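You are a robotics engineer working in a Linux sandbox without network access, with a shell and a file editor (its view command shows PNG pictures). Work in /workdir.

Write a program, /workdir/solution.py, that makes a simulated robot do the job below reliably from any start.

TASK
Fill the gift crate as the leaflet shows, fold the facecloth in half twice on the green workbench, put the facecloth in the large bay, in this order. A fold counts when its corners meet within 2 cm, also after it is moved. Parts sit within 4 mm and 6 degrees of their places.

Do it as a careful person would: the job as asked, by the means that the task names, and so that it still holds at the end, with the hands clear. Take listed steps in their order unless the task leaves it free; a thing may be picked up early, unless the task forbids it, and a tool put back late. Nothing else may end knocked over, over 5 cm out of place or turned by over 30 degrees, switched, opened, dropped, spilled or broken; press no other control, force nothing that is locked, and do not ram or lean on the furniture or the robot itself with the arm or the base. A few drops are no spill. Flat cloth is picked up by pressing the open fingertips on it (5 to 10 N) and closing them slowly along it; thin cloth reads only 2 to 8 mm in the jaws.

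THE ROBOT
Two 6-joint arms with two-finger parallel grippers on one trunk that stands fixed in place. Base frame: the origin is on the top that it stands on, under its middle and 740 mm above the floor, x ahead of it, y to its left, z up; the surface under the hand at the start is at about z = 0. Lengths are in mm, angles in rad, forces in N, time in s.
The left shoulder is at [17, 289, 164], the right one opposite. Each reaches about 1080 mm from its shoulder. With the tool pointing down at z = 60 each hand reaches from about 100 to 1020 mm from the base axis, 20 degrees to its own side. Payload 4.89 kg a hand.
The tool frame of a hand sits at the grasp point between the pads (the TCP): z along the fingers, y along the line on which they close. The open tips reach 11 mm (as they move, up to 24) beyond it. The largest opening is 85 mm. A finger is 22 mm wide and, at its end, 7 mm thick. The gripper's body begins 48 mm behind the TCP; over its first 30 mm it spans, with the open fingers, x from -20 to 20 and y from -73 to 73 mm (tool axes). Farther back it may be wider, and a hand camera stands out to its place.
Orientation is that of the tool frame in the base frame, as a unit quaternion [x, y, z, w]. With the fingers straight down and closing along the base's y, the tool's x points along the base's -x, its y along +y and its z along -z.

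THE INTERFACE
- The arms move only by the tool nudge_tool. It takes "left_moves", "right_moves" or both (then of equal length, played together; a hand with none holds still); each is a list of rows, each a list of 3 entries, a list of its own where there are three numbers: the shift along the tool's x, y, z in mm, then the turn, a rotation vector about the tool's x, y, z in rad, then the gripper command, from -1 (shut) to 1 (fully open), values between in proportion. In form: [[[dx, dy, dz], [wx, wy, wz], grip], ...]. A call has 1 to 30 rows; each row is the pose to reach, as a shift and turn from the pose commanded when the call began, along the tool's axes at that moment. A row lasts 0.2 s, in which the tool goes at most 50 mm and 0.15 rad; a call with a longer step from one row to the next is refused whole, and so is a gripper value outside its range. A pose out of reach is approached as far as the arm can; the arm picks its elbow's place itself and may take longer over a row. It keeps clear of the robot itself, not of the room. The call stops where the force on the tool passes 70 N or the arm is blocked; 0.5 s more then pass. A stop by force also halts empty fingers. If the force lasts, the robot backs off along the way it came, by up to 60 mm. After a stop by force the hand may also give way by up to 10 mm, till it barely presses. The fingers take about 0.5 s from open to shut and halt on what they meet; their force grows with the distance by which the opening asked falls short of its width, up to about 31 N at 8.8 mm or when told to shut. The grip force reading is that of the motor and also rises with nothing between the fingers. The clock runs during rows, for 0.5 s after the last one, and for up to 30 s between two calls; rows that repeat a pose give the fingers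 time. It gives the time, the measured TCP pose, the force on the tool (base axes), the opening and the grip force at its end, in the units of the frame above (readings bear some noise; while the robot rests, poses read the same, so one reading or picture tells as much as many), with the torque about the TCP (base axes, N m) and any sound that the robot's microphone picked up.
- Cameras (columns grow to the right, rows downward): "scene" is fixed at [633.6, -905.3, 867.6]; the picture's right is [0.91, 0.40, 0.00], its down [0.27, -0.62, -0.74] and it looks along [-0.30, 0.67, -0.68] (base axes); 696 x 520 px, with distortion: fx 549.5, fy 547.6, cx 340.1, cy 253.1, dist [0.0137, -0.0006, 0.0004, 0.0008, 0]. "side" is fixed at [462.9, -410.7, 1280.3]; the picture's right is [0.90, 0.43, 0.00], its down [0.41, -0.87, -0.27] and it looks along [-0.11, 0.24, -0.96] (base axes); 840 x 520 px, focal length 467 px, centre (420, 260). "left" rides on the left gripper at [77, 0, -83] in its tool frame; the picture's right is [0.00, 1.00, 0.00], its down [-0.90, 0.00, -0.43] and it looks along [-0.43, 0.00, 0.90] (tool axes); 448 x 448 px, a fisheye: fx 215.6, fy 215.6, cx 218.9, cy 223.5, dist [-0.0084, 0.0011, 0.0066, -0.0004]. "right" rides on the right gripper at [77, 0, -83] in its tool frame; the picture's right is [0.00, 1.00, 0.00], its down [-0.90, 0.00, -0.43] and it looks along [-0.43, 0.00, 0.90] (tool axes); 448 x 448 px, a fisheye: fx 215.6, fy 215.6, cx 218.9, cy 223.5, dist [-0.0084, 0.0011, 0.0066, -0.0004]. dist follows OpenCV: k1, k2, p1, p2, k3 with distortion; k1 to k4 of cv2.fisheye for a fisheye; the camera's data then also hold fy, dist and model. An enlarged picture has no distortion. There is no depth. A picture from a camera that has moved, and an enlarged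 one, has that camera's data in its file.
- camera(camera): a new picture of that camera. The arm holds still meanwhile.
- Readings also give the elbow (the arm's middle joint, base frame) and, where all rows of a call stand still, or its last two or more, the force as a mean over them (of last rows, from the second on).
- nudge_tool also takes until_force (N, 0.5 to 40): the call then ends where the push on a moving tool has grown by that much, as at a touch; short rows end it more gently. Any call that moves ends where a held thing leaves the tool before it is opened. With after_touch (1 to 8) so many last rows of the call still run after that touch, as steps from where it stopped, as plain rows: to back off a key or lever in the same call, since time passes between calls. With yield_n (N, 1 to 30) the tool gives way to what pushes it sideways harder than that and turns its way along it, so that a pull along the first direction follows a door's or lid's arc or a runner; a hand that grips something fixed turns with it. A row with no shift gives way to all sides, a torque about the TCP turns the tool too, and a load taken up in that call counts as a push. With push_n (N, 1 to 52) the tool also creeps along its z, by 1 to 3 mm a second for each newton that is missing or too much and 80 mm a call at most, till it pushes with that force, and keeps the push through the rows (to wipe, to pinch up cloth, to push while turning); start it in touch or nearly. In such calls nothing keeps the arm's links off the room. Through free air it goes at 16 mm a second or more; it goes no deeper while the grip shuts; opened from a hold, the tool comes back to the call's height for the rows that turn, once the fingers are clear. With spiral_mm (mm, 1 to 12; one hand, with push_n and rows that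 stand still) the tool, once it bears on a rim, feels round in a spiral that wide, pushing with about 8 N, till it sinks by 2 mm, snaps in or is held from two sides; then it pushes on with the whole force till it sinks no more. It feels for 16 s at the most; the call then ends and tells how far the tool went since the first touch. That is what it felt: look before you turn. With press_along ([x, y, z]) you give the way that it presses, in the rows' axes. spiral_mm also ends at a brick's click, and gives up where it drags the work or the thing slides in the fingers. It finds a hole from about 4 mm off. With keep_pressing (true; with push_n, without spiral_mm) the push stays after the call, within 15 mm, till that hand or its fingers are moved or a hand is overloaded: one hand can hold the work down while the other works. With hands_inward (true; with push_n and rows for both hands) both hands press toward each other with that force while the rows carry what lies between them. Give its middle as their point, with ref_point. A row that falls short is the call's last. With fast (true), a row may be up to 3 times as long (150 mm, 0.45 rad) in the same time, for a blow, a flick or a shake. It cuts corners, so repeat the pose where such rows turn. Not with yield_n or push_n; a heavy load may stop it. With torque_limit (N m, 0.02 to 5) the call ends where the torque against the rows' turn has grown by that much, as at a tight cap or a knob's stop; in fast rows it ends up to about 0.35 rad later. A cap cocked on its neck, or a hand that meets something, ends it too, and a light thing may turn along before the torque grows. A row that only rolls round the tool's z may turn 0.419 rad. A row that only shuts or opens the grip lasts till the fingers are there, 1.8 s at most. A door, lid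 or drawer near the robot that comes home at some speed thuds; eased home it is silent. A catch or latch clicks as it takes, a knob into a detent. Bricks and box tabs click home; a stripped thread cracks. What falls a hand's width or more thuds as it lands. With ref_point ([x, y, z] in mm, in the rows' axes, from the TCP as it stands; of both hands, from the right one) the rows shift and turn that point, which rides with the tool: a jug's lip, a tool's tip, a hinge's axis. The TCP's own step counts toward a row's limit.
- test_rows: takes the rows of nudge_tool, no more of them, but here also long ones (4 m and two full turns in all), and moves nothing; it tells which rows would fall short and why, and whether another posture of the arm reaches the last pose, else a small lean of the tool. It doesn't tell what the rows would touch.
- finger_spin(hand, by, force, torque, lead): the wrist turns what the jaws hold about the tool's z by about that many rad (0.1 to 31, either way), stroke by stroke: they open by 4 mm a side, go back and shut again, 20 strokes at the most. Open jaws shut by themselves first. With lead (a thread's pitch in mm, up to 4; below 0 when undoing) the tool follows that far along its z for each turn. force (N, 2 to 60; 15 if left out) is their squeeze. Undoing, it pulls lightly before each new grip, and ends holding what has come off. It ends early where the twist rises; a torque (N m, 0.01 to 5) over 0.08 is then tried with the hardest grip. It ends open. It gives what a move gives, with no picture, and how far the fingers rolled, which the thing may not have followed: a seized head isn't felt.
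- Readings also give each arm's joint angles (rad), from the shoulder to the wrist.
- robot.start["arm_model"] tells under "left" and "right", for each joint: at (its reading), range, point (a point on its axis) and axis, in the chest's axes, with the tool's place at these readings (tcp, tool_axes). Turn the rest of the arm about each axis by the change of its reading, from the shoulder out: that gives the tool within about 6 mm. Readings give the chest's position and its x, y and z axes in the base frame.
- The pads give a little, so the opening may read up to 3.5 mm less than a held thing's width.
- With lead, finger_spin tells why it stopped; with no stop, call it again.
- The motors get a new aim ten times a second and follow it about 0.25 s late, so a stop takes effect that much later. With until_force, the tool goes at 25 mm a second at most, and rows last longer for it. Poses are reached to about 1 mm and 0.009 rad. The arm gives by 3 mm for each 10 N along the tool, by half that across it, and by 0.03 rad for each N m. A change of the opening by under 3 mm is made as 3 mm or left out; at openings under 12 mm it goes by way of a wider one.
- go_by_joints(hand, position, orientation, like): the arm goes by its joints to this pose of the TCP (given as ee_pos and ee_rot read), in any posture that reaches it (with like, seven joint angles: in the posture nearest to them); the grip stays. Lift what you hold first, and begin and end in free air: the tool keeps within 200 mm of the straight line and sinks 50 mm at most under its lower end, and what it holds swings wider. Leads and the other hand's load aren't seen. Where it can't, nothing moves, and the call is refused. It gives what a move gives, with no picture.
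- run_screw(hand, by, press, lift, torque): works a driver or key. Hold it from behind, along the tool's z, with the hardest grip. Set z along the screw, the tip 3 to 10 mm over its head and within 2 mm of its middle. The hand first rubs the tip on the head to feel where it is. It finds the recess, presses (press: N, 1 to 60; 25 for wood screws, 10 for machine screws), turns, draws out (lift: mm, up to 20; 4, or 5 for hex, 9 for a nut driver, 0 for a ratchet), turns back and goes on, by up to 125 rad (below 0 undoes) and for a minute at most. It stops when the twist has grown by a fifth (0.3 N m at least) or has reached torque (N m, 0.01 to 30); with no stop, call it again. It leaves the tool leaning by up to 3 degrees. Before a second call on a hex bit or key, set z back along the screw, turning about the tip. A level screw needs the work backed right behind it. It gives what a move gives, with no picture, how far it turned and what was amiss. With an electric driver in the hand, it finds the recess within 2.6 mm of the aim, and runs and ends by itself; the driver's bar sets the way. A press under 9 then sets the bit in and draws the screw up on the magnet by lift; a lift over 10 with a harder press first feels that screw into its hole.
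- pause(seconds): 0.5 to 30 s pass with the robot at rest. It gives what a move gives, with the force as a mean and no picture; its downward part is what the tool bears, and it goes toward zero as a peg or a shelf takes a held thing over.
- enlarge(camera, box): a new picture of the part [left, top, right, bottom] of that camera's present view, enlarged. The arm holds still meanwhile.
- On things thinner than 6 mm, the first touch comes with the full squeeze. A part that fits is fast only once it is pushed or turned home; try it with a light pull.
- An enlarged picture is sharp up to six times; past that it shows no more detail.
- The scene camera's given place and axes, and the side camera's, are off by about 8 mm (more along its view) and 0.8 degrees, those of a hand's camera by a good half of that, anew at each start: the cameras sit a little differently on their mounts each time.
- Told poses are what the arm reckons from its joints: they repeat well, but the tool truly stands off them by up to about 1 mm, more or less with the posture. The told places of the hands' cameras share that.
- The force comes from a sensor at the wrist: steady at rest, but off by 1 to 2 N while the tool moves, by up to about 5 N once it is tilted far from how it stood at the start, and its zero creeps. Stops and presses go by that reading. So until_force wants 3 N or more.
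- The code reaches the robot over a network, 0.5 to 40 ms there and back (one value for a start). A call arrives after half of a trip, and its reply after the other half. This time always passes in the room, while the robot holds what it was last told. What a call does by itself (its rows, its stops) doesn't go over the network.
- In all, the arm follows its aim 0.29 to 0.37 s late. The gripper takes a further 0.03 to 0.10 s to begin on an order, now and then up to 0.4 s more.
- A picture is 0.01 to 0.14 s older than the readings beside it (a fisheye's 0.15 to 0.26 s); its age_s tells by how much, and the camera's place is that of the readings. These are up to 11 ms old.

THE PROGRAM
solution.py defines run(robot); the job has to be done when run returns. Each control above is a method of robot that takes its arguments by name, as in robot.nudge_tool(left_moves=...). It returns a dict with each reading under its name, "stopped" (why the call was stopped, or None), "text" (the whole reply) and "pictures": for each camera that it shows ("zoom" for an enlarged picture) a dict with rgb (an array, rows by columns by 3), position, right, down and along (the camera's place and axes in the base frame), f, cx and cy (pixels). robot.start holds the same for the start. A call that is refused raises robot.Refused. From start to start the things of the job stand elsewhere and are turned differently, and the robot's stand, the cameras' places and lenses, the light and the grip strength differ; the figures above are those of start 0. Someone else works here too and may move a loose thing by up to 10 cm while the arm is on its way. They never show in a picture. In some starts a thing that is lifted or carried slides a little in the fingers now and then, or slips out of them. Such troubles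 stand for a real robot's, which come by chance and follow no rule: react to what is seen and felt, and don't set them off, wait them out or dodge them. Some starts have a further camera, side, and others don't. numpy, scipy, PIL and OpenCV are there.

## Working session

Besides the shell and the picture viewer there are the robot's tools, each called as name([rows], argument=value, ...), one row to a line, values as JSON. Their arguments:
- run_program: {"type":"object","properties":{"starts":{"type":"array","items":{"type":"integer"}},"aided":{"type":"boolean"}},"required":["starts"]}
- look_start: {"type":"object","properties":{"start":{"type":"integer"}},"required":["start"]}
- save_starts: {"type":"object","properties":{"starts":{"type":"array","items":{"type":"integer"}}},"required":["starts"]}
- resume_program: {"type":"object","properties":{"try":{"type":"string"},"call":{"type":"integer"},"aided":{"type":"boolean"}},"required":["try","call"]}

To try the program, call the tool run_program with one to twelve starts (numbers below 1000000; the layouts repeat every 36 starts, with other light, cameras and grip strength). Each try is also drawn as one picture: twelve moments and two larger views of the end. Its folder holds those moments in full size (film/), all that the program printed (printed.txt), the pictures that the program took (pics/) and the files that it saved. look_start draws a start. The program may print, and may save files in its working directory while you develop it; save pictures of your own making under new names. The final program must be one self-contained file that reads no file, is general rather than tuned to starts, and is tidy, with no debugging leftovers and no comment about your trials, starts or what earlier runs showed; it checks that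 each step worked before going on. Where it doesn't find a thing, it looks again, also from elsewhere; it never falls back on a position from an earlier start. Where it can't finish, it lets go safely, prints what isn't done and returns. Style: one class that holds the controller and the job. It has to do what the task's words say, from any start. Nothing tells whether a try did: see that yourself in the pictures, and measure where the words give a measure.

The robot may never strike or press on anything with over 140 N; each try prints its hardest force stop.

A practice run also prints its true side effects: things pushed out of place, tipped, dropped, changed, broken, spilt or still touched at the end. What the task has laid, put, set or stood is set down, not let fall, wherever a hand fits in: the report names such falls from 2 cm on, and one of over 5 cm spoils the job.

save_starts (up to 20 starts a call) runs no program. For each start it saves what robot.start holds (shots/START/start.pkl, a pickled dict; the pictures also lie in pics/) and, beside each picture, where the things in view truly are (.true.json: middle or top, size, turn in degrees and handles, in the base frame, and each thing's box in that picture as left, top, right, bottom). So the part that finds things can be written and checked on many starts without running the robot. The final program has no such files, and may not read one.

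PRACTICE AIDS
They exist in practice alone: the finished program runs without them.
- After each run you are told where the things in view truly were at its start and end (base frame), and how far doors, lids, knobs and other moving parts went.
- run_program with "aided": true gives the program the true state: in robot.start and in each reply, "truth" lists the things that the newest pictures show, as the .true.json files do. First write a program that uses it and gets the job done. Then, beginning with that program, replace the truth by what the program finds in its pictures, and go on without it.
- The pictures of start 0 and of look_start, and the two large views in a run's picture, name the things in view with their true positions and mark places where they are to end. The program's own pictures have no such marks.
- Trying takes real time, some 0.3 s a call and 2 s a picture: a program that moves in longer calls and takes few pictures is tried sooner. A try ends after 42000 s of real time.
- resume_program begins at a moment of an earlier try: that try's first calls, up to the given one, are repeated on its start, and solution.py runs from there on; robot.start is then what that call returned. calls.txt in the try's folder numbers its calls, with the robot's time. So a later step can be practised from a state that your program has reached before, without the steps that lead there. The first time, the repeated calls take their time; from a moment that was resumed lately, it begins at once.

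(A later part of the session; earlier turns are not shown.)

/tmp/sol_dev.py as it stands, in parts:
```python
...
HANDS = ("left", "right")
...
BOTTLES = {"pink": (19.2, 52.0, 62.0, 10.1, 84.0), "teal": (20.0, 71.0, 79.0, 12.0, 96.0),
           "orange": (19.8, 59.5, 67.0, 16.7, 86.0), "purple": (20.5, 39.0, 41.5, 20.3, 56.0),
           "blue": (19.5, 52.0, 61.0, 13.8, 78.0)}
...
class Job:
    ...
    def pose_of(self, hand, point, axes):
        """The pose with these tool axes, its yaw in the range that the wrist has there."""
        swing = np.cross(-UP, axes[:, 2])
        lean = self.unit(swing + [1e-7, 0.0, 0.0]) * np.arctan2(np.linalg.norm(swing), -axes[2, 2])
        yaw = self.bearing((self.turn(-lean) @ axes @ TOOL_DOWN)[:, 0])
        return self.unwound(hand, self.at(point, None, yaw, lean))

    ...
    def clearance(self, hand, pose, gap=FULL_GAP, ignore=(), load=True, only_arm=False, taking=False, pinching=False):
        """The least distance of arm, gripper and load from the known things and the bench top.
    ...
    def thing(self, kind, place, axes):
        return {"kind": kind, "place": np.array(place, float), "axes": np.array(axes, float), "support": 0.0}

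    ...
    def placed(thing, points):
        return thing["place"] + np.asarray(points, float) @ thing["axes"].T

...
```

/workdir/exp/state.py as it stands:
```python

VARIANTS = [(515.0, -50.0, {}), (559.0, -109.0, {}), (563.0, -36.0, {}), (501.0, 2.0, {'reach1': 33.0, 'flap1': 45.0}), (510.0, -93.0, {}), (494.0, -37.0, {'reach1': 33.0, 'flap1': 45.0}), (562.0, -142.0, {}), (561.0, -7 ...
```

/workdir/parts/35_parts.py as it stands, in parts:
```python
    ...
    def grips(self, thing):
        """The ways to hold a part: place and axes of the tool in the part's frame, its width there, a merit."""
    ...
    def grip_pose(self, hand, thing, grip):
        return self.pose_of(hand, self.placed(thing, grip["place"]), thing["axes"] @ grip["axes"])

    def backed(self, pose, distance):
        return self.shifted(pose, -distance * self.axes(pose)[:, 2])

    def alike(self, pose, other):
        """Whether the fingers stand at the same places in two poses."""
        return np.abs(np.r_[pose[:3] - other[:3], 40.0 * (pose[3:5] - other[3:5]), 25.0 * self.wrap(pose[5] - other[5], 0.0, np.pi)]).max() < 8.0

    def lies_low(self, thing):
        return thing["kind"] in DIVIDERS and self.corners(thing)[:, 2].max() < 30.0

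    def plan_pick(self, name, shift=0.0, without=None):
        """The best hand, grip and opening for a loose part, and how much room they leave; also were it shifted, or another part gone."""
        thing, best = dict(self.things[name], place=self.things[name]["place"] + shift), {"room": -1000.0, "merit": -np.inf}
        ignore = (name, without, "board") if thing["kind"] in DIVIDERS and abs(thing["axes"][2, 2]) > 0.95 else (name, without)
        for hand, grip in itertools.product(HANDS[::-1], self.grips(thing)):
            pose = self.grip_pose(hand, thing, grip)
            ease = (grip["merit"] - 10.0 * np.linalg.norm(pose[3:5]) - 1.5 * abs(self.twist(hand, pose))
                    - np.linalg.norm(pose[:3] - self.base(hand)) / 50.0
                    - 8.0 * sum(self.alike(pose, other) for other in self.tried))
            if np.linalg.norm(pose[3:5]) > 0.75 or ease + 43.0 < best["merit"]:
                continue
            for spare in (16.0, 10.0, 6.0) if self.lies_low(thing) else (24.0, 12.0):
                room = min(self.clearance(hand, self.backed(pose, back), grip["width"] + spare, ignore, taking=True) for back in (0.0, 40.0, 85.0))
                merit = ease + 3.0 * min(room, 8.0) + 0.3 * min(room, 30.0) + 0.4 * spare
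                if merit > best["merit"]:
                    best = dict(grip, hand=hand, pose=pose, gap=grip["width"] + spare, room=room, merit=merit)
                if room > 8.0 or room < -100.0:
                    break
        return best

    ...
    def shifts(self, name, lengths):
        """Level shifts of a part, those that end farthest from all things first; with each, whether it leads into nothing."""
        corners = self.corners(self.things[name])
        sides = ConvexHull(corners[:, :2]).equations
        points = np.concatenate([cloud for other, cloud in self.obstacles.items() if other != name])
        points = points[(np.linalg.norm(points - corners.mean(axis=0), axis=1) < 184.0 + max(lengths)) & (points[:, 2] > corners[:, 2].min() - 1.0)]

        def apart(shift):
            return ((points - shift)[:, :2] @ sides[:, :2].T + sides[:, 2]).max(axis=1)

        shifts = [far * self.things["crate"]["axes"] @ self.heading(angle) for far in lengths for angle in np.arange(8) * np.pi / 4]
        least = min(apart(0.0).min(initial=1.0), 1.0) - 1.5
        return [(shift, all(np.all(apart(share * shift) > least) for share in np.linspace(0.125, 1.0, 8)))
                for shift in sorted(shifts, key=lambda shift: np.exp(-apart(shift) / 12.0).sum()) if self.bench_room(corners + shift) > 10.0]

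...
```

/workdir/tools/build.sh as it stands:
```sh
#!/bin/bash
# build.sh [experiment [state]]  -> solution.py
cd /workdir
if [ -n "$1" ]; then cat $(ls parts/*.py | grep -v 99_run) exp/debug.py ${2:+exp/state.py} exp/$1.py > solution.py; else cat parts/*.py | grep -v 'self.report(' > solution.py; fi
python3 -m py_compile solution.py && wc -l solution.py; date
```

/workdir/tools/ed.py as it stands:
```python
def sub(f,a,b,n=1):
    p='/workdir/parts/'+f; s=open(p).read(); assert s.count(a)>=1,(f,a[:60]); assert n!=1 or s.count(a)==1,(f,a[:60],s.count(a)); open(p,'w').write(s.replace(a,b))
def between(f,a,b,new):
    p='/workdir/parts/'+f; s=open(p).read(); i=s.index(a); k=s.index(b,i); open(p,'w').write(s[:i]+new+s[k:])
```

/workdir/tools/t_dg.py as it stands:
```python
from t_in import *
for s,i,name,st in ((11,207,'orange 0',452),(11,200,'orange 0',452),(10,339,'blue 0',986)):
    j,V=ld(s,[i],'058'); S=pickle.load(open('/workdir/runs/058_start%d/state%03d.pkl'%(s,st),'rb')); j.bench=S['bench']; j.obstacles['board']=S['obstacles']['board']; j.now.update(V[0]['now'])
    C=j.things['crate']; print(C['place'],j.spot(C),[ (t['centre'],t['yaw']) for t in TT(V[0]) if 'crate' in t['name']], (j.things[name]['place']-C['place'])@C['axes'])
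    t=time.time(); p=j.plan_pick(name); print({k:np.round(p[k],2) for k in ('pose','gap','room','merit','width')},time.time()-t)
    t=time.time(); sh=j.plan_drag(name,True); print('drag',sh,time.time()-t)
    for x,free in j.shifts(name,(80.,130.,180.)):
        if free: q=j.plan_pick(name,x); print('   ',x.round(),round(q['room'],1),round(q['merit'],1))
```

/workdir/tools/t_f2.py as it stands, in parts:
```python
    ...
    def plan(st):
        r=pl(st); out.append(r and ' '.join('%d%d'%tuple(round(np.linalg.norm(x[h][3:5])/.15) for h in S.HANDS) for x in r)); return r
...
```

```bash
cd /workdir/tools; cat > /tmp/e2.py <<'EOF'
from ed import *
sub('35_parts.py','''        return self.pose_of(hand, self.placed(thing, grip["place"]), thing["axes"] @ grip["axes"])
''','''        place = grip["place"] + grip.get("aside", 0.0) * grip["axes"][:, 1]
        return self.pose_of(hand, self.placed(thing, place), thing["axes"] @ grip["axes"])
''')
sub('35_parts.py','''        for hand, grip in itertools.product(HANDS[::-1], self.grips(thing)):
            pose = self.grip_pose(hand, thing, grip)
''','''        openings = [(spare, 0.0) for spare in ((16.0, 10.0, 6.0) if self.lies_low(thing) else (24.0, 12.0))]
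        if thing["kind"] in BOTTLES and abs(thing["axes"][2, 2]) < 0.5:
            # A lying bottle gives way to a finger that comes down close beside it.
            openings += [(10.0, aside) for aside in (4.0, -4.0, 8.0, -8.0)]
        for hand, grip in itertools.product(HANDS[::-1], self.grips(thing)):
            pose = self.grip_pose(hand, thing, grip)
''')
between('35_parts.py','''            for spare in (16.0, 10.0, 6.0) if''','''                if room > 8.0 or room < -100.0:''','''            for spare, aside in openings:
                pose, gap = self.grip_pose(hand, thing, dict(grip, aside=aside)), grip["width"] + spare
                room = min(self.clearance(hand, self.backed(pose, back), gap, ignore, taking=True) for back in (0.0, 40.0, 85.0))
                room = min(room, 8.0 - 0.75 * abs(aside)) if aside else room
                merit = ease + 3.0 * min(room, 8.0) + 0.3 * min(room, 30.0) + 0.4 * spare
                if merit > best["merit"]:
                    best = dict(grip, aside=aside, hand=hand, pose=pose, gap=gap, room=room, merit=merit)
''')
sub('35_parts.py','''        return [(shift, all(np.all(apart(share * shift) > least) for share in np.linspace(0.125, 1.0, 8)))''','''        return [(shift, all(np.all(apart(part) > least - np.linalg.norm(part) / 30.0) for part in np.linspace(shift / 8, shift, 8)))''')
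sub('35_parts.py','''min(initial=1.0), 1.0) - 1.5''','''min(initial=1.0), 1.0) - 1.0''')
EOF
PYTHONPATH=. python3 /tmp/e2.py; ./build.sh; python3 t_dg.py
```

```text
2701 solution.py
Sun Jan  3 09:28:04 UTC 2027
[517.87 -91.22  -0.25] [517.87 -91.22   0.1 ] [([517.0, -91.0, 20.0], 96.0)] [  26.45 -160.3    20.13]
{'pose': array([ 581.79, -254.49,   34.23,   -0.  ,    0.  ,    0.08]), 'gap': np.float64(49.6), 'room': np.float64(1.61), 'merit': np.float64(-16.99), 'width': np.float64(39.6)} 1.1234920024871826
drag None 4.4401750564575195
    [80.  8. -0.] 1.6 -18.5
[517.87 -91.22  -0.25] [517.87 -91.22   0.1 ] [([517.0, -91.0, 20.0], 96.0)] [  62.78 -160.11   20.2 ]
{'pose': array([ 617.93, -250.77,   34.28,   -0.  ,    0.  ,    0.08]), 'gap': np.float64(49.6), 'room': np.float64(1.67), 'merit': np.float64(-17.47), 'width': np.float64(39.6)} 1.0772221088409424
drag None 5.094058275222778
    [-80.  -8.   0.] 1.7 -18.7
[579.41  -6.38  -0.31] [579.41  -6.38   0.02] [([578.0, -5.0, 20.0], 91.0)] [ -28.29 -155.62   19.86]
{'pose': array([ 574.08, -170.34,   34.  ,   -0.  ,    0.  ,    0.01]), 'gap': np.float64(49.0), 'room': np.float64(1.23), 'merit': np.float64(-19.05), 'width': np.float64(39.0)} 1.4812672138214111
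drag None 7.327996492385864
    [-180.   -4.   -0.] 13.6 13.4
    [130.   3.   0.] 1.2 -21.3
    [-130.   -3.   -0.] 10.6 9.0
    [80.  2.  0.] 1.2 -20.5
    [-80.  -2.  -0.] 0.5 -28.5
```

```bash
cd /workdir/tools; cat > /tmp/e3.py <<'EOF'
from ed import *
between('35_parts.py','''        if abs(self.things[name]["axes"][2, 2]) > 0.98 or (plan''','''            merits = [(self.plan_pick(name, shift)''','''        stuck = plan["room"] < 0.0 or any(self.alike(plan["pose"], pose) for pose in self.tried)
        if abs(self.things[name]["axes"][2, 2]) > 0.98 or (plan["room"] > 4.0 and not stuck):
            return None
        near = self.shifts(name, (18.0, 36.0))
        for shifts in (near, self.shifts(name, (80.0, 130.0, 180.0)) if stuck else []):
''')
EOF
PYTHONPATH=. python3 /tmp/e3.py; ./build.sh; python3 t_dg.py | grep drag; cat t_fs.py | head -20; (timeout 550 python3 t_fs.py 056 0 > /tmp/fs0.txt 2>&1 &); timeout 550 python3 t_fs.py 056 1 > /tmp/fs1.txt 2>&1; sleep 5; cat /tmp/fs0.txt /tmp/fs1.txt | cut -c1-160
```

```text
2702 solution.py
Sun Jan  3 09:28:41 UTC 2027
drag None 4.542419910430908
drag None 5.174217462539673
drag None 7.4769446849823
# first surveys of logged runs: does add_parts still find all parts?
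from t_se import *
from t_d2 import ld
run=sys.argv[1]
for s,k,r in cases(run):
    if k or s%2!=int(sys.argv[2]): continue
    j,V=ld(s,[m['id'] for m in r[:3]],run); t0=time.time()
    for n in j.loose(): j.note(n,None)
    j.add_parts(V,False); E=[]
    for n in j.loose():
        T=truths(V,j.things[n]['kind']); E.append(min([np.linalg.norm(t['centre']-j.things[n]['place']) for t in T],default=99))
    print(s,'missing',j.missing(),np.round(E).astype(int),'%.0fs'%(time.time()-t0),flush=True)
20 missing [] [1 3 1 1 4 5 2 2 2 2] 18s
40 missing [] [2 4 8 8 8 1 1 4 2 4] 20s
42 missing [] [1 3 2 2 7 2 2 2 1 2] 18s
44 missing [] [1 1 1 1 1 1 0 1 1 1] 21s
46 missing [] [0 1 3 1 2 1 4 4 4 1] 23s
27 missing [] [1 1 8 0 5 1 1 1 1 1] 20s
41 missing [] [2 1 1 1 4 2 4 2 2 1] 20s
43 missing [] [1 1 1 4 8 4 1 1 1 1] 20s
45 missing [] [2 2 1 2 5 5 4 3 3 2] 23s
47 missing [] [1 2 3 8 6 2 2 2 2 2] 21s
```

```bash
cd /workdir; cp -r parts parts_059; tools/build.sh d10; df -h /workdir | tail -1
```

```text
2851 solution.py
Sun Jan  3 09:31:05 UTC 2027
/dev/vda        252G   15G   68G  18% /
```

run_program(starts=[0,1,2,4,6,7,10,11,12,13], aided=true)

```text
start 0: the program ran to its end; ended at 1420 s after 889 calls; force stops 0; side effects: none; picture: runs/059_start0/film.png
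truly, at the start (base frame, mm): pine gift crate middle [515.0, -50.0, 20.0], turned 90.0 degrees; long divider middle [558.0, -242.0, 26.0], turned -179.0 degrees; short divider middle [599.0, -290.0, 26.0], turned 90.0 degrees; short divider middle [533.0, -290.0, 26.0], turned 90.0 degrees; short divider middle [467.0, -290.0, 26.0], turned 90.0 degrees; short divider middle [401.0, -290.0, 26.0], turned 90.0 degrees; pink serum bottle middle [607.0, -397.0, 50.0], turned -24.0 degrees; teal toner flask middle [308.0, -471.0, 48.0], turned 42.0 degrees; orange sun lotion bottle middle [299.0, -379.0, 43.0], turned -149.0 degrees; purple night cream jar middle [397.0, -500.0, 21.0], turned -3.0 degrees; blue cleanser bottle middle [550.0, -360.0, 47.0], turned 180.0 degrees; facecloth middle [432.0, 234.0, 25.0], its own corners [[378.0, 186.0, 3.0], [482.0, 209.0, 3.0], [506.0, 363.0, 3.0], [335.0, 197.0, 4.0]], 29% lying open; green workbench top [300.0, 30.0, 0.0], turned 90.0 degrees; large bay top [542.0, -50.0, 5.0], turned 90.0 degrees; board of gift parts middle [500.0, -330.0, 8.0], turned 90.0 degrees; gift set leaflet middle [212.0, -105.0, 133.0], turned 80.0 degrees
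truly, at the end (base frame, mm): pine gift crate middle [531.0, -44.0, 20.0], turned 90.0 degrees; long divider middle [460.0, -44.0, 23.0], turned 90.0 degrees; short divider middle [434.0, -119.0, 23.0], turned -180.0 degrees; short divider middle [435.0, 30.0, 23.0], turned 180.0 degrees; short divider middle [434.0, -69.0, 23.0], turned -180.0 degrees; short divider middle [435.0, -19.0, 23.0], turned -180.0 degrees; pink serum bottle middle [435.0, -145.0, 47.0], turned 72.0 degrees; teal toner flask middle [433.0, -94.0, 53.0], turned 174.0 degrees; orange sun lotion bottle middle [434.0, -44.0, 48.0], turned -37.0 degrees; purple night cream jar middle [435.0, 6.0, 33.0], turned -76.0 degrees; blue cleanser bottle middle [434.0, 56.0, 44.0], turned -62.0 degrees; facecloth middle [431.0, 234.0, 25.0], its own corners [[378.0, 186.0, 3.0], [482.0, 209.0, 3.0], [506.0, 363.0, 3.0], [335.0, 208.0, 6.0]], 30% lying open; green workbench top [300.0, 30.0, 0.0], turned 90.0 degrees; large bay top [558.0, -44.0, 5.0], turned 90.0 degrees; board of gift parts middle [500.0, -329.0, 8.0], turned 90.0 degrees

start 1: the program ran to its end; ended at 1317 s after 853 calls; force stops 0; side effects: none; picture: runs/059_start1/film.png
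truly, at the start (base frame, mm): pine gift crate middle [558.0, 6.0, 20.0], turned 95.0 degrees; long divider middle [550.0, -183.0, 26.0], turned 180.0 degrees; short divider middle [649.0, -240.0, 26.0], turned 90.0 degrees; short divider middle [583.0, -240.0, 26.0], turned 90.0 degrees; short divider middle [517.0, -240.0, 26.0], turned 90.0 degrees; short divider middle [451.0, -240.0, 26.0], turned 90.0 degrees; pink serum bottle middle [649.0, -472.0, 42.0], turned 16.0 degrees; teal toner flask middle [743.0, -223.0, 48.0], turned -59.0 degrees; orange sun lotion bottle middle [569.0, -469.0, 20.0], turned 175.0 degrees; purple night cream jar middle [413.0, -454.0, 28.0], turned -86.0 degrees; blue cleanser bottle middle [600.0, -310.0, 47.0], turned -180.0 degrees; facecloth middle [524.0, 361.0, 23.0], its own corners [[501.0, 292.0, 3.0], [581.0, 358.0, 3.0], [535.0, 511.0, 3.0], [458.0, 282.0, 3.0]], 30% lying open; green workbench top [350.0, 80.0, 0.0], turned 90.0 degrees; large bay top [585.0, 8.0, 5.0], turned 95.0 degrees; board of gift parts middle [550.0, -280.0, 8.0], turned 90.0 degrees; gift set leaflet middle [236.0, -42.0, 133.0], turned 76.0 degrees
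truly, at the end (base frame, mm): pine gift crate middle [557.0, 4.0, 20.0], turned 94.0 degrees; long divider middle [485.0, -1.0, 23.0], turned -86.0 degrees; short divider middle [462.0, -28.0, 23.0], turned 4.0 degrees; short divider middle [455.0, 72.0, 23.0], turned -176.0 degrees; short divider middle [466.0, -78.0, 23.0], turned 4.0 degrees; short divider middle [459.0, 22.0, 23.0], turned 4.0 degrees; pink serum bottle middle [468.0, -103.0, 47.0], turned 120.0 degrees; teal toner flask middle [464.0, -52.0, 53.0], turned 103.0 degrees; orange sun lotion bottle middle [460.0, -2.0, 48.0], turned 106.0 degrees; purple night cream jar middle [457.0, 47.0, 33.0], turned 27.0 degrees; blue cleanser bottle middle [453.0, 97.0, 44.0], turned -152.0 degrees; facecloth middle [524.0, 361.0, 23.0], its own corners [[501.0, 292.0, 3.0], [581.0, 358.0, 3.0], [535.0, 511.0, 3.0], [458.0, 282.0, 3.0]], 30% lying open; green workbench top [350.0, 80.0, 0.0], turned 90.0 degrees; large bay top [584.0, 6.0, 5.0], turned 94.0 degrees

start 2: the program ran to its end; ended at 1169 s after 752 calls; force stops 0; side effects: none; picture: runs/059_start2/film.png
truly, at the start (base frame, mm): pine gift crate middle [516.0, -31.0, 20.0], turned 78.0 degrees; long divider middle [500.0, -233.0, 26.0], turned 180.0 degrees; short divider middle [599.0, -290.0, 26.0], turned 90.0 degrees; short divider middle [533.0, -290.0, 26.0], turned 90.0 degrees; short divider middle [467.0, -290.0, 26.0], turned 90.0 degrees; short divider middle [401.0, -290.0, 26.0], turned 90.0 degrees; pink serum bottle middle [299.0, -336.0, 19.0], turned 94.0 degrees; teal toner flask middle [572.0, -514.0, 48.0], turned 75.0 degrees; orange sun lotion bottle middle [667.0, -449.0, 43.0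], turned 83.0 degrees; purple night cream jar middle [572.0, -428.0, 36.0], turned -107.0 degrees; blue cleanser bottle middle [550.0, -360.0, 47.0], turned -180.0 degrees; facecloth middle [513.0, 338.0, 25.0], its own corners [[485.0, 275.0, 6.0], [567.0, 337.0, 3.0], [532.0, 495.0, 3.0], [461.0, 271.0, 3.0]], 29% lying open; green workbench top [300.0, 30.0, 0.0], turned 90.0 degrees; large bay top [542.0, -37.0, 5.0], turned 78.0 degrees; board of gift parts middle [500.0, -330.0, 8.0], turned 90.0 degrees; gift set leaflet middle [189.0, -76.0, 133.0], turned 82.0 degrees
truly, at the end (base frame, mm): pine gift crate middle [518.0, -21.0, 20.0], turned 78.0 degrees; long divider middle [448.0, -6.0, 23.0], turned -102.0 degrees; short divider middle [440.0, 72.0, 23.0], turned 168.0 degrees; short divider middle [429.0, 24.0, 23.0], turned 168.0 degrees; short divider middle [418.0, -25.0, 23.0], turned -13.0 degrees; short divider middle [407.0, -74.0, 23.0], turned 167.0 degrees; pink serum bottle middle [403.0, -99.0, 47.0], turned 177.0 degrees; teal toner flask middle [412.0, -49.0, 53.0], turned -174.0 degrees; orange sun lotion bottle middle [424.0, -1.0, 48.0], turned -167.0 degrees; purple night cream jar middle [435.0, 48.0, 33.0], turned 61.0 degrees; blue cleanser bottle middle [445.0, 97.0, 44.0], turned -89.0 degrees; facecloth middle [513.0, 338.0, 25.0], its own corners [[485.0, 275.0, 6.0], [567.0, 337.0, 3.0], [532.0, 495.0, 3.0], [461.0, 271.0, 3.0]], 29% lying open; green workbench top [300.0, 30.0, 0.0], turned 90.0 degrees; large bay top [545.0, -27.0, 5.0], turned 78.0 degrees; board of gift parts middle [500.0, -330.0, 8.0], turned 90.0 degrees

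start 4: the program ran to its end; ended at 1377 s after 842 calls; force stops 0; side effects: none; picture: runs/059_start4/film.png
truly, at the start (base frame, mm): pine gift crate middle [554.0, 58.0, 20.0], turned 89.0 degrees; long divider middle [550.0, -133.0, 26.0], turned 180.0 degrees; short divider middle [649.0, -190.0, 26.0], turned 90.0 degrees; short divider middle [583.0, -190.0, 26.0], turned 90.0 degrees; short divider middle [517.0, -190.0, 26.0], turned 90.0 degrees; short divider middle [451.0, -190.0, 26.0], turned 90.0 degrees; pink serum bottle middle [519.0, -402.0, 42.0], turned 133.0 degrees; teal toner flask middle [665.0, -301.0, 56.0], turned 161.0 degrees; orange sun lotion bottle middle [649.0, -413.0, 43.0], turned -71.0 degrees; purple night cream jar middle [316.0, -283.0, 28.0], turned 38.0 degrees; blue cleanser bottle middle [600.0, -260.0, 47.0], turned 180.0 degrees; facecloth middle [524.0, 447.0, 25.0], its own corners [[507.0, 374.0, 3.0], [570.0, 452.0, 3.0], [510.0, 599.0, 3.0], [492.0, 371.0, 3.0]], 29% lying open; green workbench top [350.0, 130.0, 0.0], turned 90.0 degrees; large bay top [581.0, 57.0, 5.0], turned 89.0 degrees; board of gift parts middle [550.0, -230.0, 8.0], turned 90.0 degrees; gift set leaflet middle [235.0, 39.0, 133.0], turned 82.0 degrees
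truly, at the end (base frame, mm): pine gift crate middle [558.0, 59.0, 20.0], turned 89.0 degrees; long divider middle [486.0, 60.0, 23.0], turned -91.0 degrees; short divider middle [460.0, 35.0, 23.0], turned 179.0 degrees; short divider middle [463.0, 135.0, 23.0], turned 179.0 degrees; short divider middle [459.0, -15.0, 23.0], turned 0.0 degrees; short divider middle [462.0, 85.0, 23.0], turned -1.0 degrees; pink serum bottle middle [460.0, -39.0, 47.0], turned -57.0 degrees; teal toner flask middle [460.0, 11.0, 53.0], turned -108.0 degrees; orange sun lotion bottle middle [461.0, 60.0, 48.0], turned 33.0 degrees; purple night cream jar middle [463.0, 110.0, 33.0], turned -22.0 degrees; blue cleanser bottle middle [463.0, 160.0, 44.0], turned -76.0 degrees; facecloth middle [524.0, 447.0, 25.0], its own corners [[507.0, 374.0, 3.0], [570.0, 452.0, 3.0], [510.0, 599.0, 3.0], [492.0, 371.0, 3.0]], 29% lying open; green workbench top [350.0, 130.0, 0.0], turned 90.0 degrees; large bay top [585.0, 58.0, 5.0], turned 89.0 degrees

start 6: the program ran to its end; ended at 1130 s after 755 calls; force stops 0; side effects: none; picture: runs/059_start6/film.png
truly, at the start (base frame, mm): pine gift crate middle [504.0, -104.0, 20.0], turned 86.0 degrees; long divider middle [500.0, -283.0, 26.0], turned 180.0 degrees; short divider middle [599.0, -340.0, 26.0], turned 90.0 degrees; short divider middle [533.0, -340.0, 26.0], turned 90.0 degrees; short divider middle [467.0, -340.0, 26.0], turned 90.0 degrees; short divider middle [401.0, -340.0, 26.0], turned 90.0 degrees; pink serum bottle middle [668.0, -370.0, 42.0], turned 120.0 degrees; teal toner flask middle [322.0, -400.0, 48.0], turned 125.0 degrees; orange sun lotion bottle middle [521.0, -542.0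, 43.0], turned 10.0 degrees; purple night cream jar middle [624.0, -566.0, 28.0], turned 119.0 degrees; blue cleanser bottle middle [550.0, -410.0, 47.0], turned 180.0 degrees; facecloth middle [480.0, 242.0, 26.0], its own corners [[452.0, 177.0, 3.0], [529.0, 251.0, 3.0], [489.0, 391.0, 3.0], [441.0, 177.0, 3.0]], 27% lying open; green workbench top [300.0, -20.0, 0.0], turned 90.0 degrees; large bay top [531.0, -106.0, 5.0], turned 86.0 degrees
truly, at the end (base frame, mm): pine gift crate middle [499.0, -95.0, 20.0], turned 89.0 degrees; long divider middle [427.0, -94.0, 23.0], turned -91.0 degrees; short divider middle [401.0, -118.0, 23.0], turned 179.0 degrees; short divider middle [400.0, -168.0, 23.0], turned 179.0 degrees; short divider middle [402.0, -69.0, 23.0], turned -1.0 degrees; short divider middle [404.0, -18.0, 23.0], turned -1.0 degrees; pink serum bottle middle [401.0, -194.0, 47.0], turned -146.0 degrees; teal toner flask middle [401.0, -144.0, 53.0], turned -119.0 degrees; orange sun lotion bottle middle [402.0, -93.0, 48.0], turned 125.0 degrees; purple night cream jar middle [401.0, -44.0, 33.0], turned -10.0 degrees; blue cleanser bottle middle [404.0, 5.0, 44.0], turned -65.0 degrees; facecloth middle [480.0, 242.0, 26.0], its own corners [[452.0, 177.0, 3.0], [529.0, 251.0, 3.0], [489.0, 391.0, 3.0], [441.0, 177.0, 3.0]], 27% lying open; green workbench top [300.0, -20.0, 0.0], turned 90.0 degrees; large bay top [526.0, -96.0, 5.0], turned 89.0 degrees; board of gift parts middle [501.0, -380.0, 8.0], turned 90.0 degrees

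start 7: the program ran to its end; ended at 1357 s after 867 calls; force stops 0; side effects: none; picture: runs/059_start7/film.png
truly, at the start (base frame, mm): pine gift crate middle [570.0, 10.0, 20.0], turned 92.0 degrees; long divider middle [727.0, -286.0, 18.0], turned 84.0 degrees; short divider middle [649.0, -240.0, 26.0], turned 90.0 degrees; short divider middle [583.0, -240.0, 26.0], turned 90.0 degrees; short divider middle [517.0, -240.0, 26.0], turned 90.0 degrees; short divider middle [451.0, -240.0, 26.0], turned 90.0 degrees; pink serum bottle middle [340.0, -444.0, 42.0], turned 54.0 degrees; teal toner flask middle [310.0, -355.0, 48.0], turned -76.0 degrees; orange sun lotion bottle middle [673.0, -312.0, 51.0], turned -95.0 degrees; purple night cream jar middle [609.0, -380.0, 36.0], turned 4.0 degrees; blue cleanser bottle middle [600.0, -310.0, 47.0], turned 180.0 degrees; facecloth middle [551.0, 316.0, 25.0], its own corners [[522.0, 258.0, 3.0], [604.0, 315.0, 3.0], [568.0, 466.0, 3.0], [501.0, 255.0, 3.0]], 29% lying open; green workbench top [350.0, 80.0, 0.0], turned 90.0 degrees; large bay top [597.0, 11.0, 5.0], turned 92.0 degrees; board of gift parts middle [550.0, -280.0, 8.0], turned 90.0 degrees
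truly, at the end (base frame, mm): pine gift crate middle [577.0, 6.0, 20.0], turned 93.0 degrees; long divider middle [506.0, 2.0, 23.0], turned 92.0 degrees; short divider middle [477.0, 77.0, 23.0], turned -178.0 degrees; short divider middle [481.0, -23.0, 23.0], turned -178.0 degrees; short divider middle [479.0, 27.0, 23.0], turned 2.0 degrees; short divider middle [483.0, -73.0, 23.0], turned 2.0 degrees; pink serum bottle middle [485.0, -98.0, 47.0], turned -69.0 degrees; teal toner flask middle [482.0, -48.0, 53.0], turned 121.0 degrees; orange sun lotion bottle middle [480.0, 0.0, 48.0], turned -3.0 degrees; purple night cream jar middle [479.0, 51.0, 33.0], turned -150.0 degrees; blue cleanser bottle middle [476.0, 101.0, 44.0], turned -37.0 degrees; facecloth middle [551.0, 316.0, 25.0], its own corners [[522.0, 258.0, 3.0], [604.0, 315.0, 3.0], [568.0, 466.0, 3.0], [501.0, 255.0, 3.0]], 29% lying open; green workbench top [350.0, 80.0, 0.0], turned 90.0 degrees; large bay top [604.0, 7.0, 5.0], turned 93.0 degrees

start 10: the program ran to its end; ended at 1550 s after 981 calls; force stops 0; side effects: none; picture: runs/059_start10/film.png
truly, at the start (base frame, mm): pine gift crate middle [568.0, -4.0, 20.0], turned 92.0 degrees; long divider middle [550.0, -183.0, 26.0], turned 180.0 degrees; short divider middle [649.0, -240.0, 26.0], turned 90.0 degrees; short divider middle [583.0, -240.0, 26.0], turned 90.0 degrees; short divider middle [517.0, -240.0, 26.0], turned 90.0 degrees; short divider middle [451.0, -240.0, 26.0], turned 90.0 degrees; pink serum bottle middle [309.0, -291.0, 42.0], turned -103.0 degrees; teal toner flask middle [353.0, -440.0, 48.0], turned -94.0 degrees; orange sun lotion bottle middle [530.0, -466.0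, 20.0], turned 177.0 degrees; purple night cream jar middle [456.0, -443.0, 21.0], turned -1.0 degrees; blue cleanser bottle middle [600.0, -310.0, 47.0], turned 180.0 degrees; facecloth middle [581.0, 328.0, 23.0], its own corners [[520.0, 277.0, 3.0], [619.0, 304.0, 3.0], [641.0, 460.0, 3.0], [464.0, 312.0, 3.0]], 31% lying open; green workbench top [350.0, 80.0, 0.0], turned 90.0 degrees; large bay top [595.0, -3.0, 5.0], turned 92.0 degrees; board of gift parts middle [550.0, -280.0, 8.0], turned 90.0 degrees; gift set leaflet middle [227.0, -20.0, 133.0], turned 71.0 degrees
truly, at the end (base frame, mm): pine gift crate middle [565.0, 3.0, 20.0], turned 93.0 degrees; long divider middle [494.0, -1.0, 23.0], turned 93.0 degrees; short divider middle [466.0, 73.0, 23.0], turned 2.0 degrees; short divider middle [472.0, -77.0, 23.0], turned 2.0 degrees; short divider middle [470.0, -27.0, 23.0], turned -178.0 degrees; short divider middle [467.0, 23.0, 23.0], turned -178.0 degrees; pink serum bottle middle [473.0, -101.0, 47.0], turned 57.0 degrees; teal toner flask middle [471.0, -51.0, 53.0], turned 21.0 degrees; orange sun lotion bottle middle [469.0, -1.0, 48.0], turned 138.0 degrees; purple night cream jar middle [467.0, 49.0, 33.0], turned -81.0 degrees; blue cleanser bottle middle [465.0, 98.0, 44.0], turned -155.0 degrees; facecloth middle [581.0, 328.0, 23.0], its own corners [[520.0, 277.0, 3.0], [619.0, 304.0, 3.0], [641.0, 460.0, 3.0], [464.0, 312.0, 3.0]], 31% lying open; green workbench top [350.0, 80.0, 0.0], turned 90.0 degrees; large bay top [592.0, 4.0, 5.0], turned 93.0 degrees; board of gift parts middle [550.0, -280.0, 8.0], turned 90.0 degrees

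start 11: the program ran to its end; ended at 1094 s after 686 calls; force stops 0; side effects: none; picture: runs/059_start11/film.png
truly, at the start (base frame, mm): pine gift crate middle [510.0, -93.0, 20.0], turned 95.0 degrees; long divider middle [500.0, -283.0, 26.0], turned 180.0 degrees; short divider middle [599.0, -340.0, 26.0], turned 90.0 degrees; short divider middle [533.0, -340.0, 26.0], turned 90.0 degrees; short divider middle [467.0, -340.0, 26.0], turned 90.0 degrees; short divider middle [401.0, -340.0, 26.0], turned 90.0 degrees; pink serum bottle middle [658.0, -358.0, 42.0], turned -135.0 degrees; teal toner flask middle [465.0, -574.0, 20.0], turned 0.0 degrees; orange sun lotion bottle middle [287.0, -401.0, 20.0], turned -86.0 degrees; purple night cream jar middle [374.0, -485.0, 36.0], turned 116.0 degrees; blue cleanser bottle middle [550.0, -410.0, 47.0], turned -180.0 degrees; facecloth middle [451.0, 310.0, 26.0], its own corners [[427.0, 243.0, 3.0], [502.0, 316.0, 3.0], [451.0, 466.0, 3.0], [414.0, 241.0, 3.0]], 28% lying open; green workbench top [300.0, -20.0, 0.0], turned 90.0 degrees; large bay top [537.0, -91.0, 5.0], turned 95.0 degrees; board of gift parts middle [500.0, -380.0, 8.0], turned 90.0 degrees; gift set leaflet middle [188.0, -118.0, 133.0], turned 96.0 degrees
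truly, at the end (base frame, mm): pine gift crate middle [510.0, -92.0, 20.0], turned 95.0 degrees; long divider middle [439.0, -98.0, 23.0], turned -85.0 degrees; short divider middle [407.0, -25.0, 23.0], turned 5.0 degrees; short divider middle [416.0, -125.0, 23.0], turned -175.0 degrees; short divider middle [421.0, -174.0, 23.0], turned -175.0 degrees; short divider middle [412.0, -75.0, 23.0], turned -175.0 degrees; pink serum bottle middle [422.0, -200.0, 47.0], turned -66.0 degrees; teal toner flask middle [418.0, -150.0, 53.0], turned -88.0 degrees; orange sun lotion bottle middle [414.0, -100.0, 48.0], turned -165.0 degrees; purple night cream jar middle [410.0, -51.0, 33.0], turned -116.0 degrees; blue cleanser bottle middle [406.0, 0.0, 44.0], turned -54.0 degrees; facecloth middle [451.0, 310.0, 26.0], its own corners [[427.0, 243.0, 3.0], [502.0, 316.0, 3.0], [451.0, 466.0, 3.0], [414.0, 241.0, 3.0]], 28% lying open; green workbench top [300.0, -20.0, 0.0], turned 90.0 degrees; large bay top [537.0, -90.0, 5.0], turned 95.0 degrees; board of gift parts middle [500.0, -380.0, 8.0], turned 90.0 degrees

start 12: the program ran to its end; ended at 764 s after 514 calls; force stops 0; side effects: none; picture: runs/059_start12/film.png
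truly, at the start (base frame, mm): pine gift crate middle [494.0, -37.0, 20.0], turned 90.0 degrees; long divider middle [666.0, -150.0, 18.0], turned 87.0 degrees; short divider middle [599.0, -290.0, 26.0], turned 90.0 degrees; short divider middle [533.0, -290.0, 26.0], turned 90.0 degrees; short divider middle [467.0, -290.0, 26.0], turned 90.0 degrees; short divider middle [401.0, -290.0, 26.0], turned 90.0 degrees; pink serum bottle middle [271.0, -334.0, 42.0], turned -158.0 degrees; teal toner flask middle [483.0, -362.0, 56.0], turned -149.0 degrees; orange sun lotion bottle middle [497.0, -503.0, 43.0], turned 52.0 degrees; purple night cream jar middle [222.0, -421.0, 28.0], turned -55.0 degrees; blue cleanser bottle middle [550.0, -360.0, 47.0], turned -180.0 degrees; facecloth middle [453.0, 342.0, 25.0], its own corners [[407.0, 288.0, 3.0], [499.0, 324.0, 3.0], [508.0, 479.0, 3.0], [377.0, 290.0, 3.0]], 28% lying open; green workbench top [300.0, 30.0, 0.0], turned 90.0 degrees; large bay top [521.0, -37.0, 5.0], turned 90.0 degrees; board of gift parts middle [500.0, -330.0, 8.0], turned 90.0 degrees; gift set leaflet middle [197.0, -71.0, 133.0], turned 88.0 degrees
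truly, at the end (base frame, mm): pine gift crate middle [493.0, -36.0, 20.0], turned 90.0 degrees; long divider middle [421.0, -36.0, 23.0], turned 90.0 degrees; short divider middle [396.0, 39.0, 23.0], turned 180.0 degrees; short divider middle [396.0, -11.0, 23.0], turned 180.0 degrees; short divider middle [396.0, -61.0, 23.0], turned 180.0 degrees; short divider middle [396.0, -111.0, 23.0], turned 180.0 degrees; pink serum bottle middle [396.0, -136.0, 47.0], turned 79.0 degrees; teal toner flask middle [396.0, -85.0, 53.0], turned -54.0 degrees; orange sun lotion bottle middle [396.0, -36.0, 48.0], turned 176.0 degrees; purple night cream jar middle [396.0, 13.0, 33.0], turned 60.0 degrees; blue cleanser bottle middle [396.0, 64.0, 44.0], turned -95.0 degrees; facecloth middle [453.0, 342.0, 25.0], its own corners [[407.0, 288.0, 3.0], [499.0, 324.0, 3.0], [508.0, 479.0, 3.0], [377.0, 290.0, 3.0]], 28% lying open; green workbench top [300.0, 30.0, 0.0], turned 90.0 degrees; large bay top [520.0, -36.0, 5.0], turned 90.0 degrees; board of gift parts middle [500.0, -330.0, 8.0], turned 90.0 degrees

start 13: the program ran to its end; ended at 921 s after 636 calls; force stops 0; side effects: none; picture: runs/059_start13/film.png
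truly, at the start (base frame, mm): pine gift crate middle [569.0, 7.0, 20.0], turned 86.0 degrees; long divider middle [712.0, -335.0, 18.0], turned 97.0 degrees; short divider middle [649.0, -240.0, 26.0], turned 90.0 degrees; short divider middle [583.0, -240.0, 26.0], turned 90.0 degrees; short divider middle [517.0, -240.0, 26.0], turned 90.0 degrees; short divider middle [451.0, -240.0, 26.0], turned 90.0 degrees; pink serum bottle middle [358.0, -455.0, 42.0], turned -145.0 degrees; teal toner flask middle [390.0, -267.0, 48.0], turned -16.0 degrees; orange sun lotion bottle middle [353.0, -385.0, 43.0], turned -86.0 degrees; purple night cream jar middle [533.0, -386.0, 36.0], turned 26.0 degrees; blue cleanser bottle middle [600.0, -310.0, 47.0], turned -180.0 degrees; facecloth middle [558.0, 339.0, 23.0], its own corners [[534.0, 273.0, 3.0], [615.0, 329.0, 3.0], [590.0, 486.0, 3.0], [476.0, 270.0, 4.0]], 30% lying open; green workbench top [350.0, 80.0, 0.0], turned 90.0 degrees; large bay top [596.0, 5.0, 5.0], turned 86.0 degrees; board of gift parts middle [550.0, -280.0, 8.0], turned 90.0 degrees
truly, at the end (base frame, mm): pine gift crate middle [567.0, 7.0, 20.0], turned 86.0 degrees; long divider middle [496.0, 12.0, 23.0], turned -94.0 degrees; short divider middle [476.0, 89.0, 23.0], turned -4.0 degrees; short divider middle [469.0, -11.0, 23.0], turned -5.0 degrees; short divider middle [465.0, -61.0, 23.0], turned -4.0 degrees; short divider middle [473.0, 39.0, 23.0], turned -5.0 degrees; pink serum bottle middle [465.0, -86.0, 47.0], turned -8.0 degrees; teal toner flask middle [467.0, -35.0, 53.0], turned 76.0 degrees; orange sun lotion bottle middle [471.0, 14.0, 48.0], turned 23.0 degrees; purple night cream jar middle [475.0, 64.0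, 33.0], turned 117.0 degrees; blue cleanser bottle middle [478.0, 114.0, 44.0], turned -109.0 degrees; facecloth middle [558.0, 339.0, 23.0], its own corners [[534.0, 273.0, 3.0], [615.0, 329.0, 3.0], [590.0, 486.0, 3.0], [476.0, 270.0, 4.0]], 30% lying open; green workbench top [350.0, 80.0, 0.0], turned 90.0 degrees; large bay top [594.0, 5.0, 5.0], turned 86.0 degrees
```

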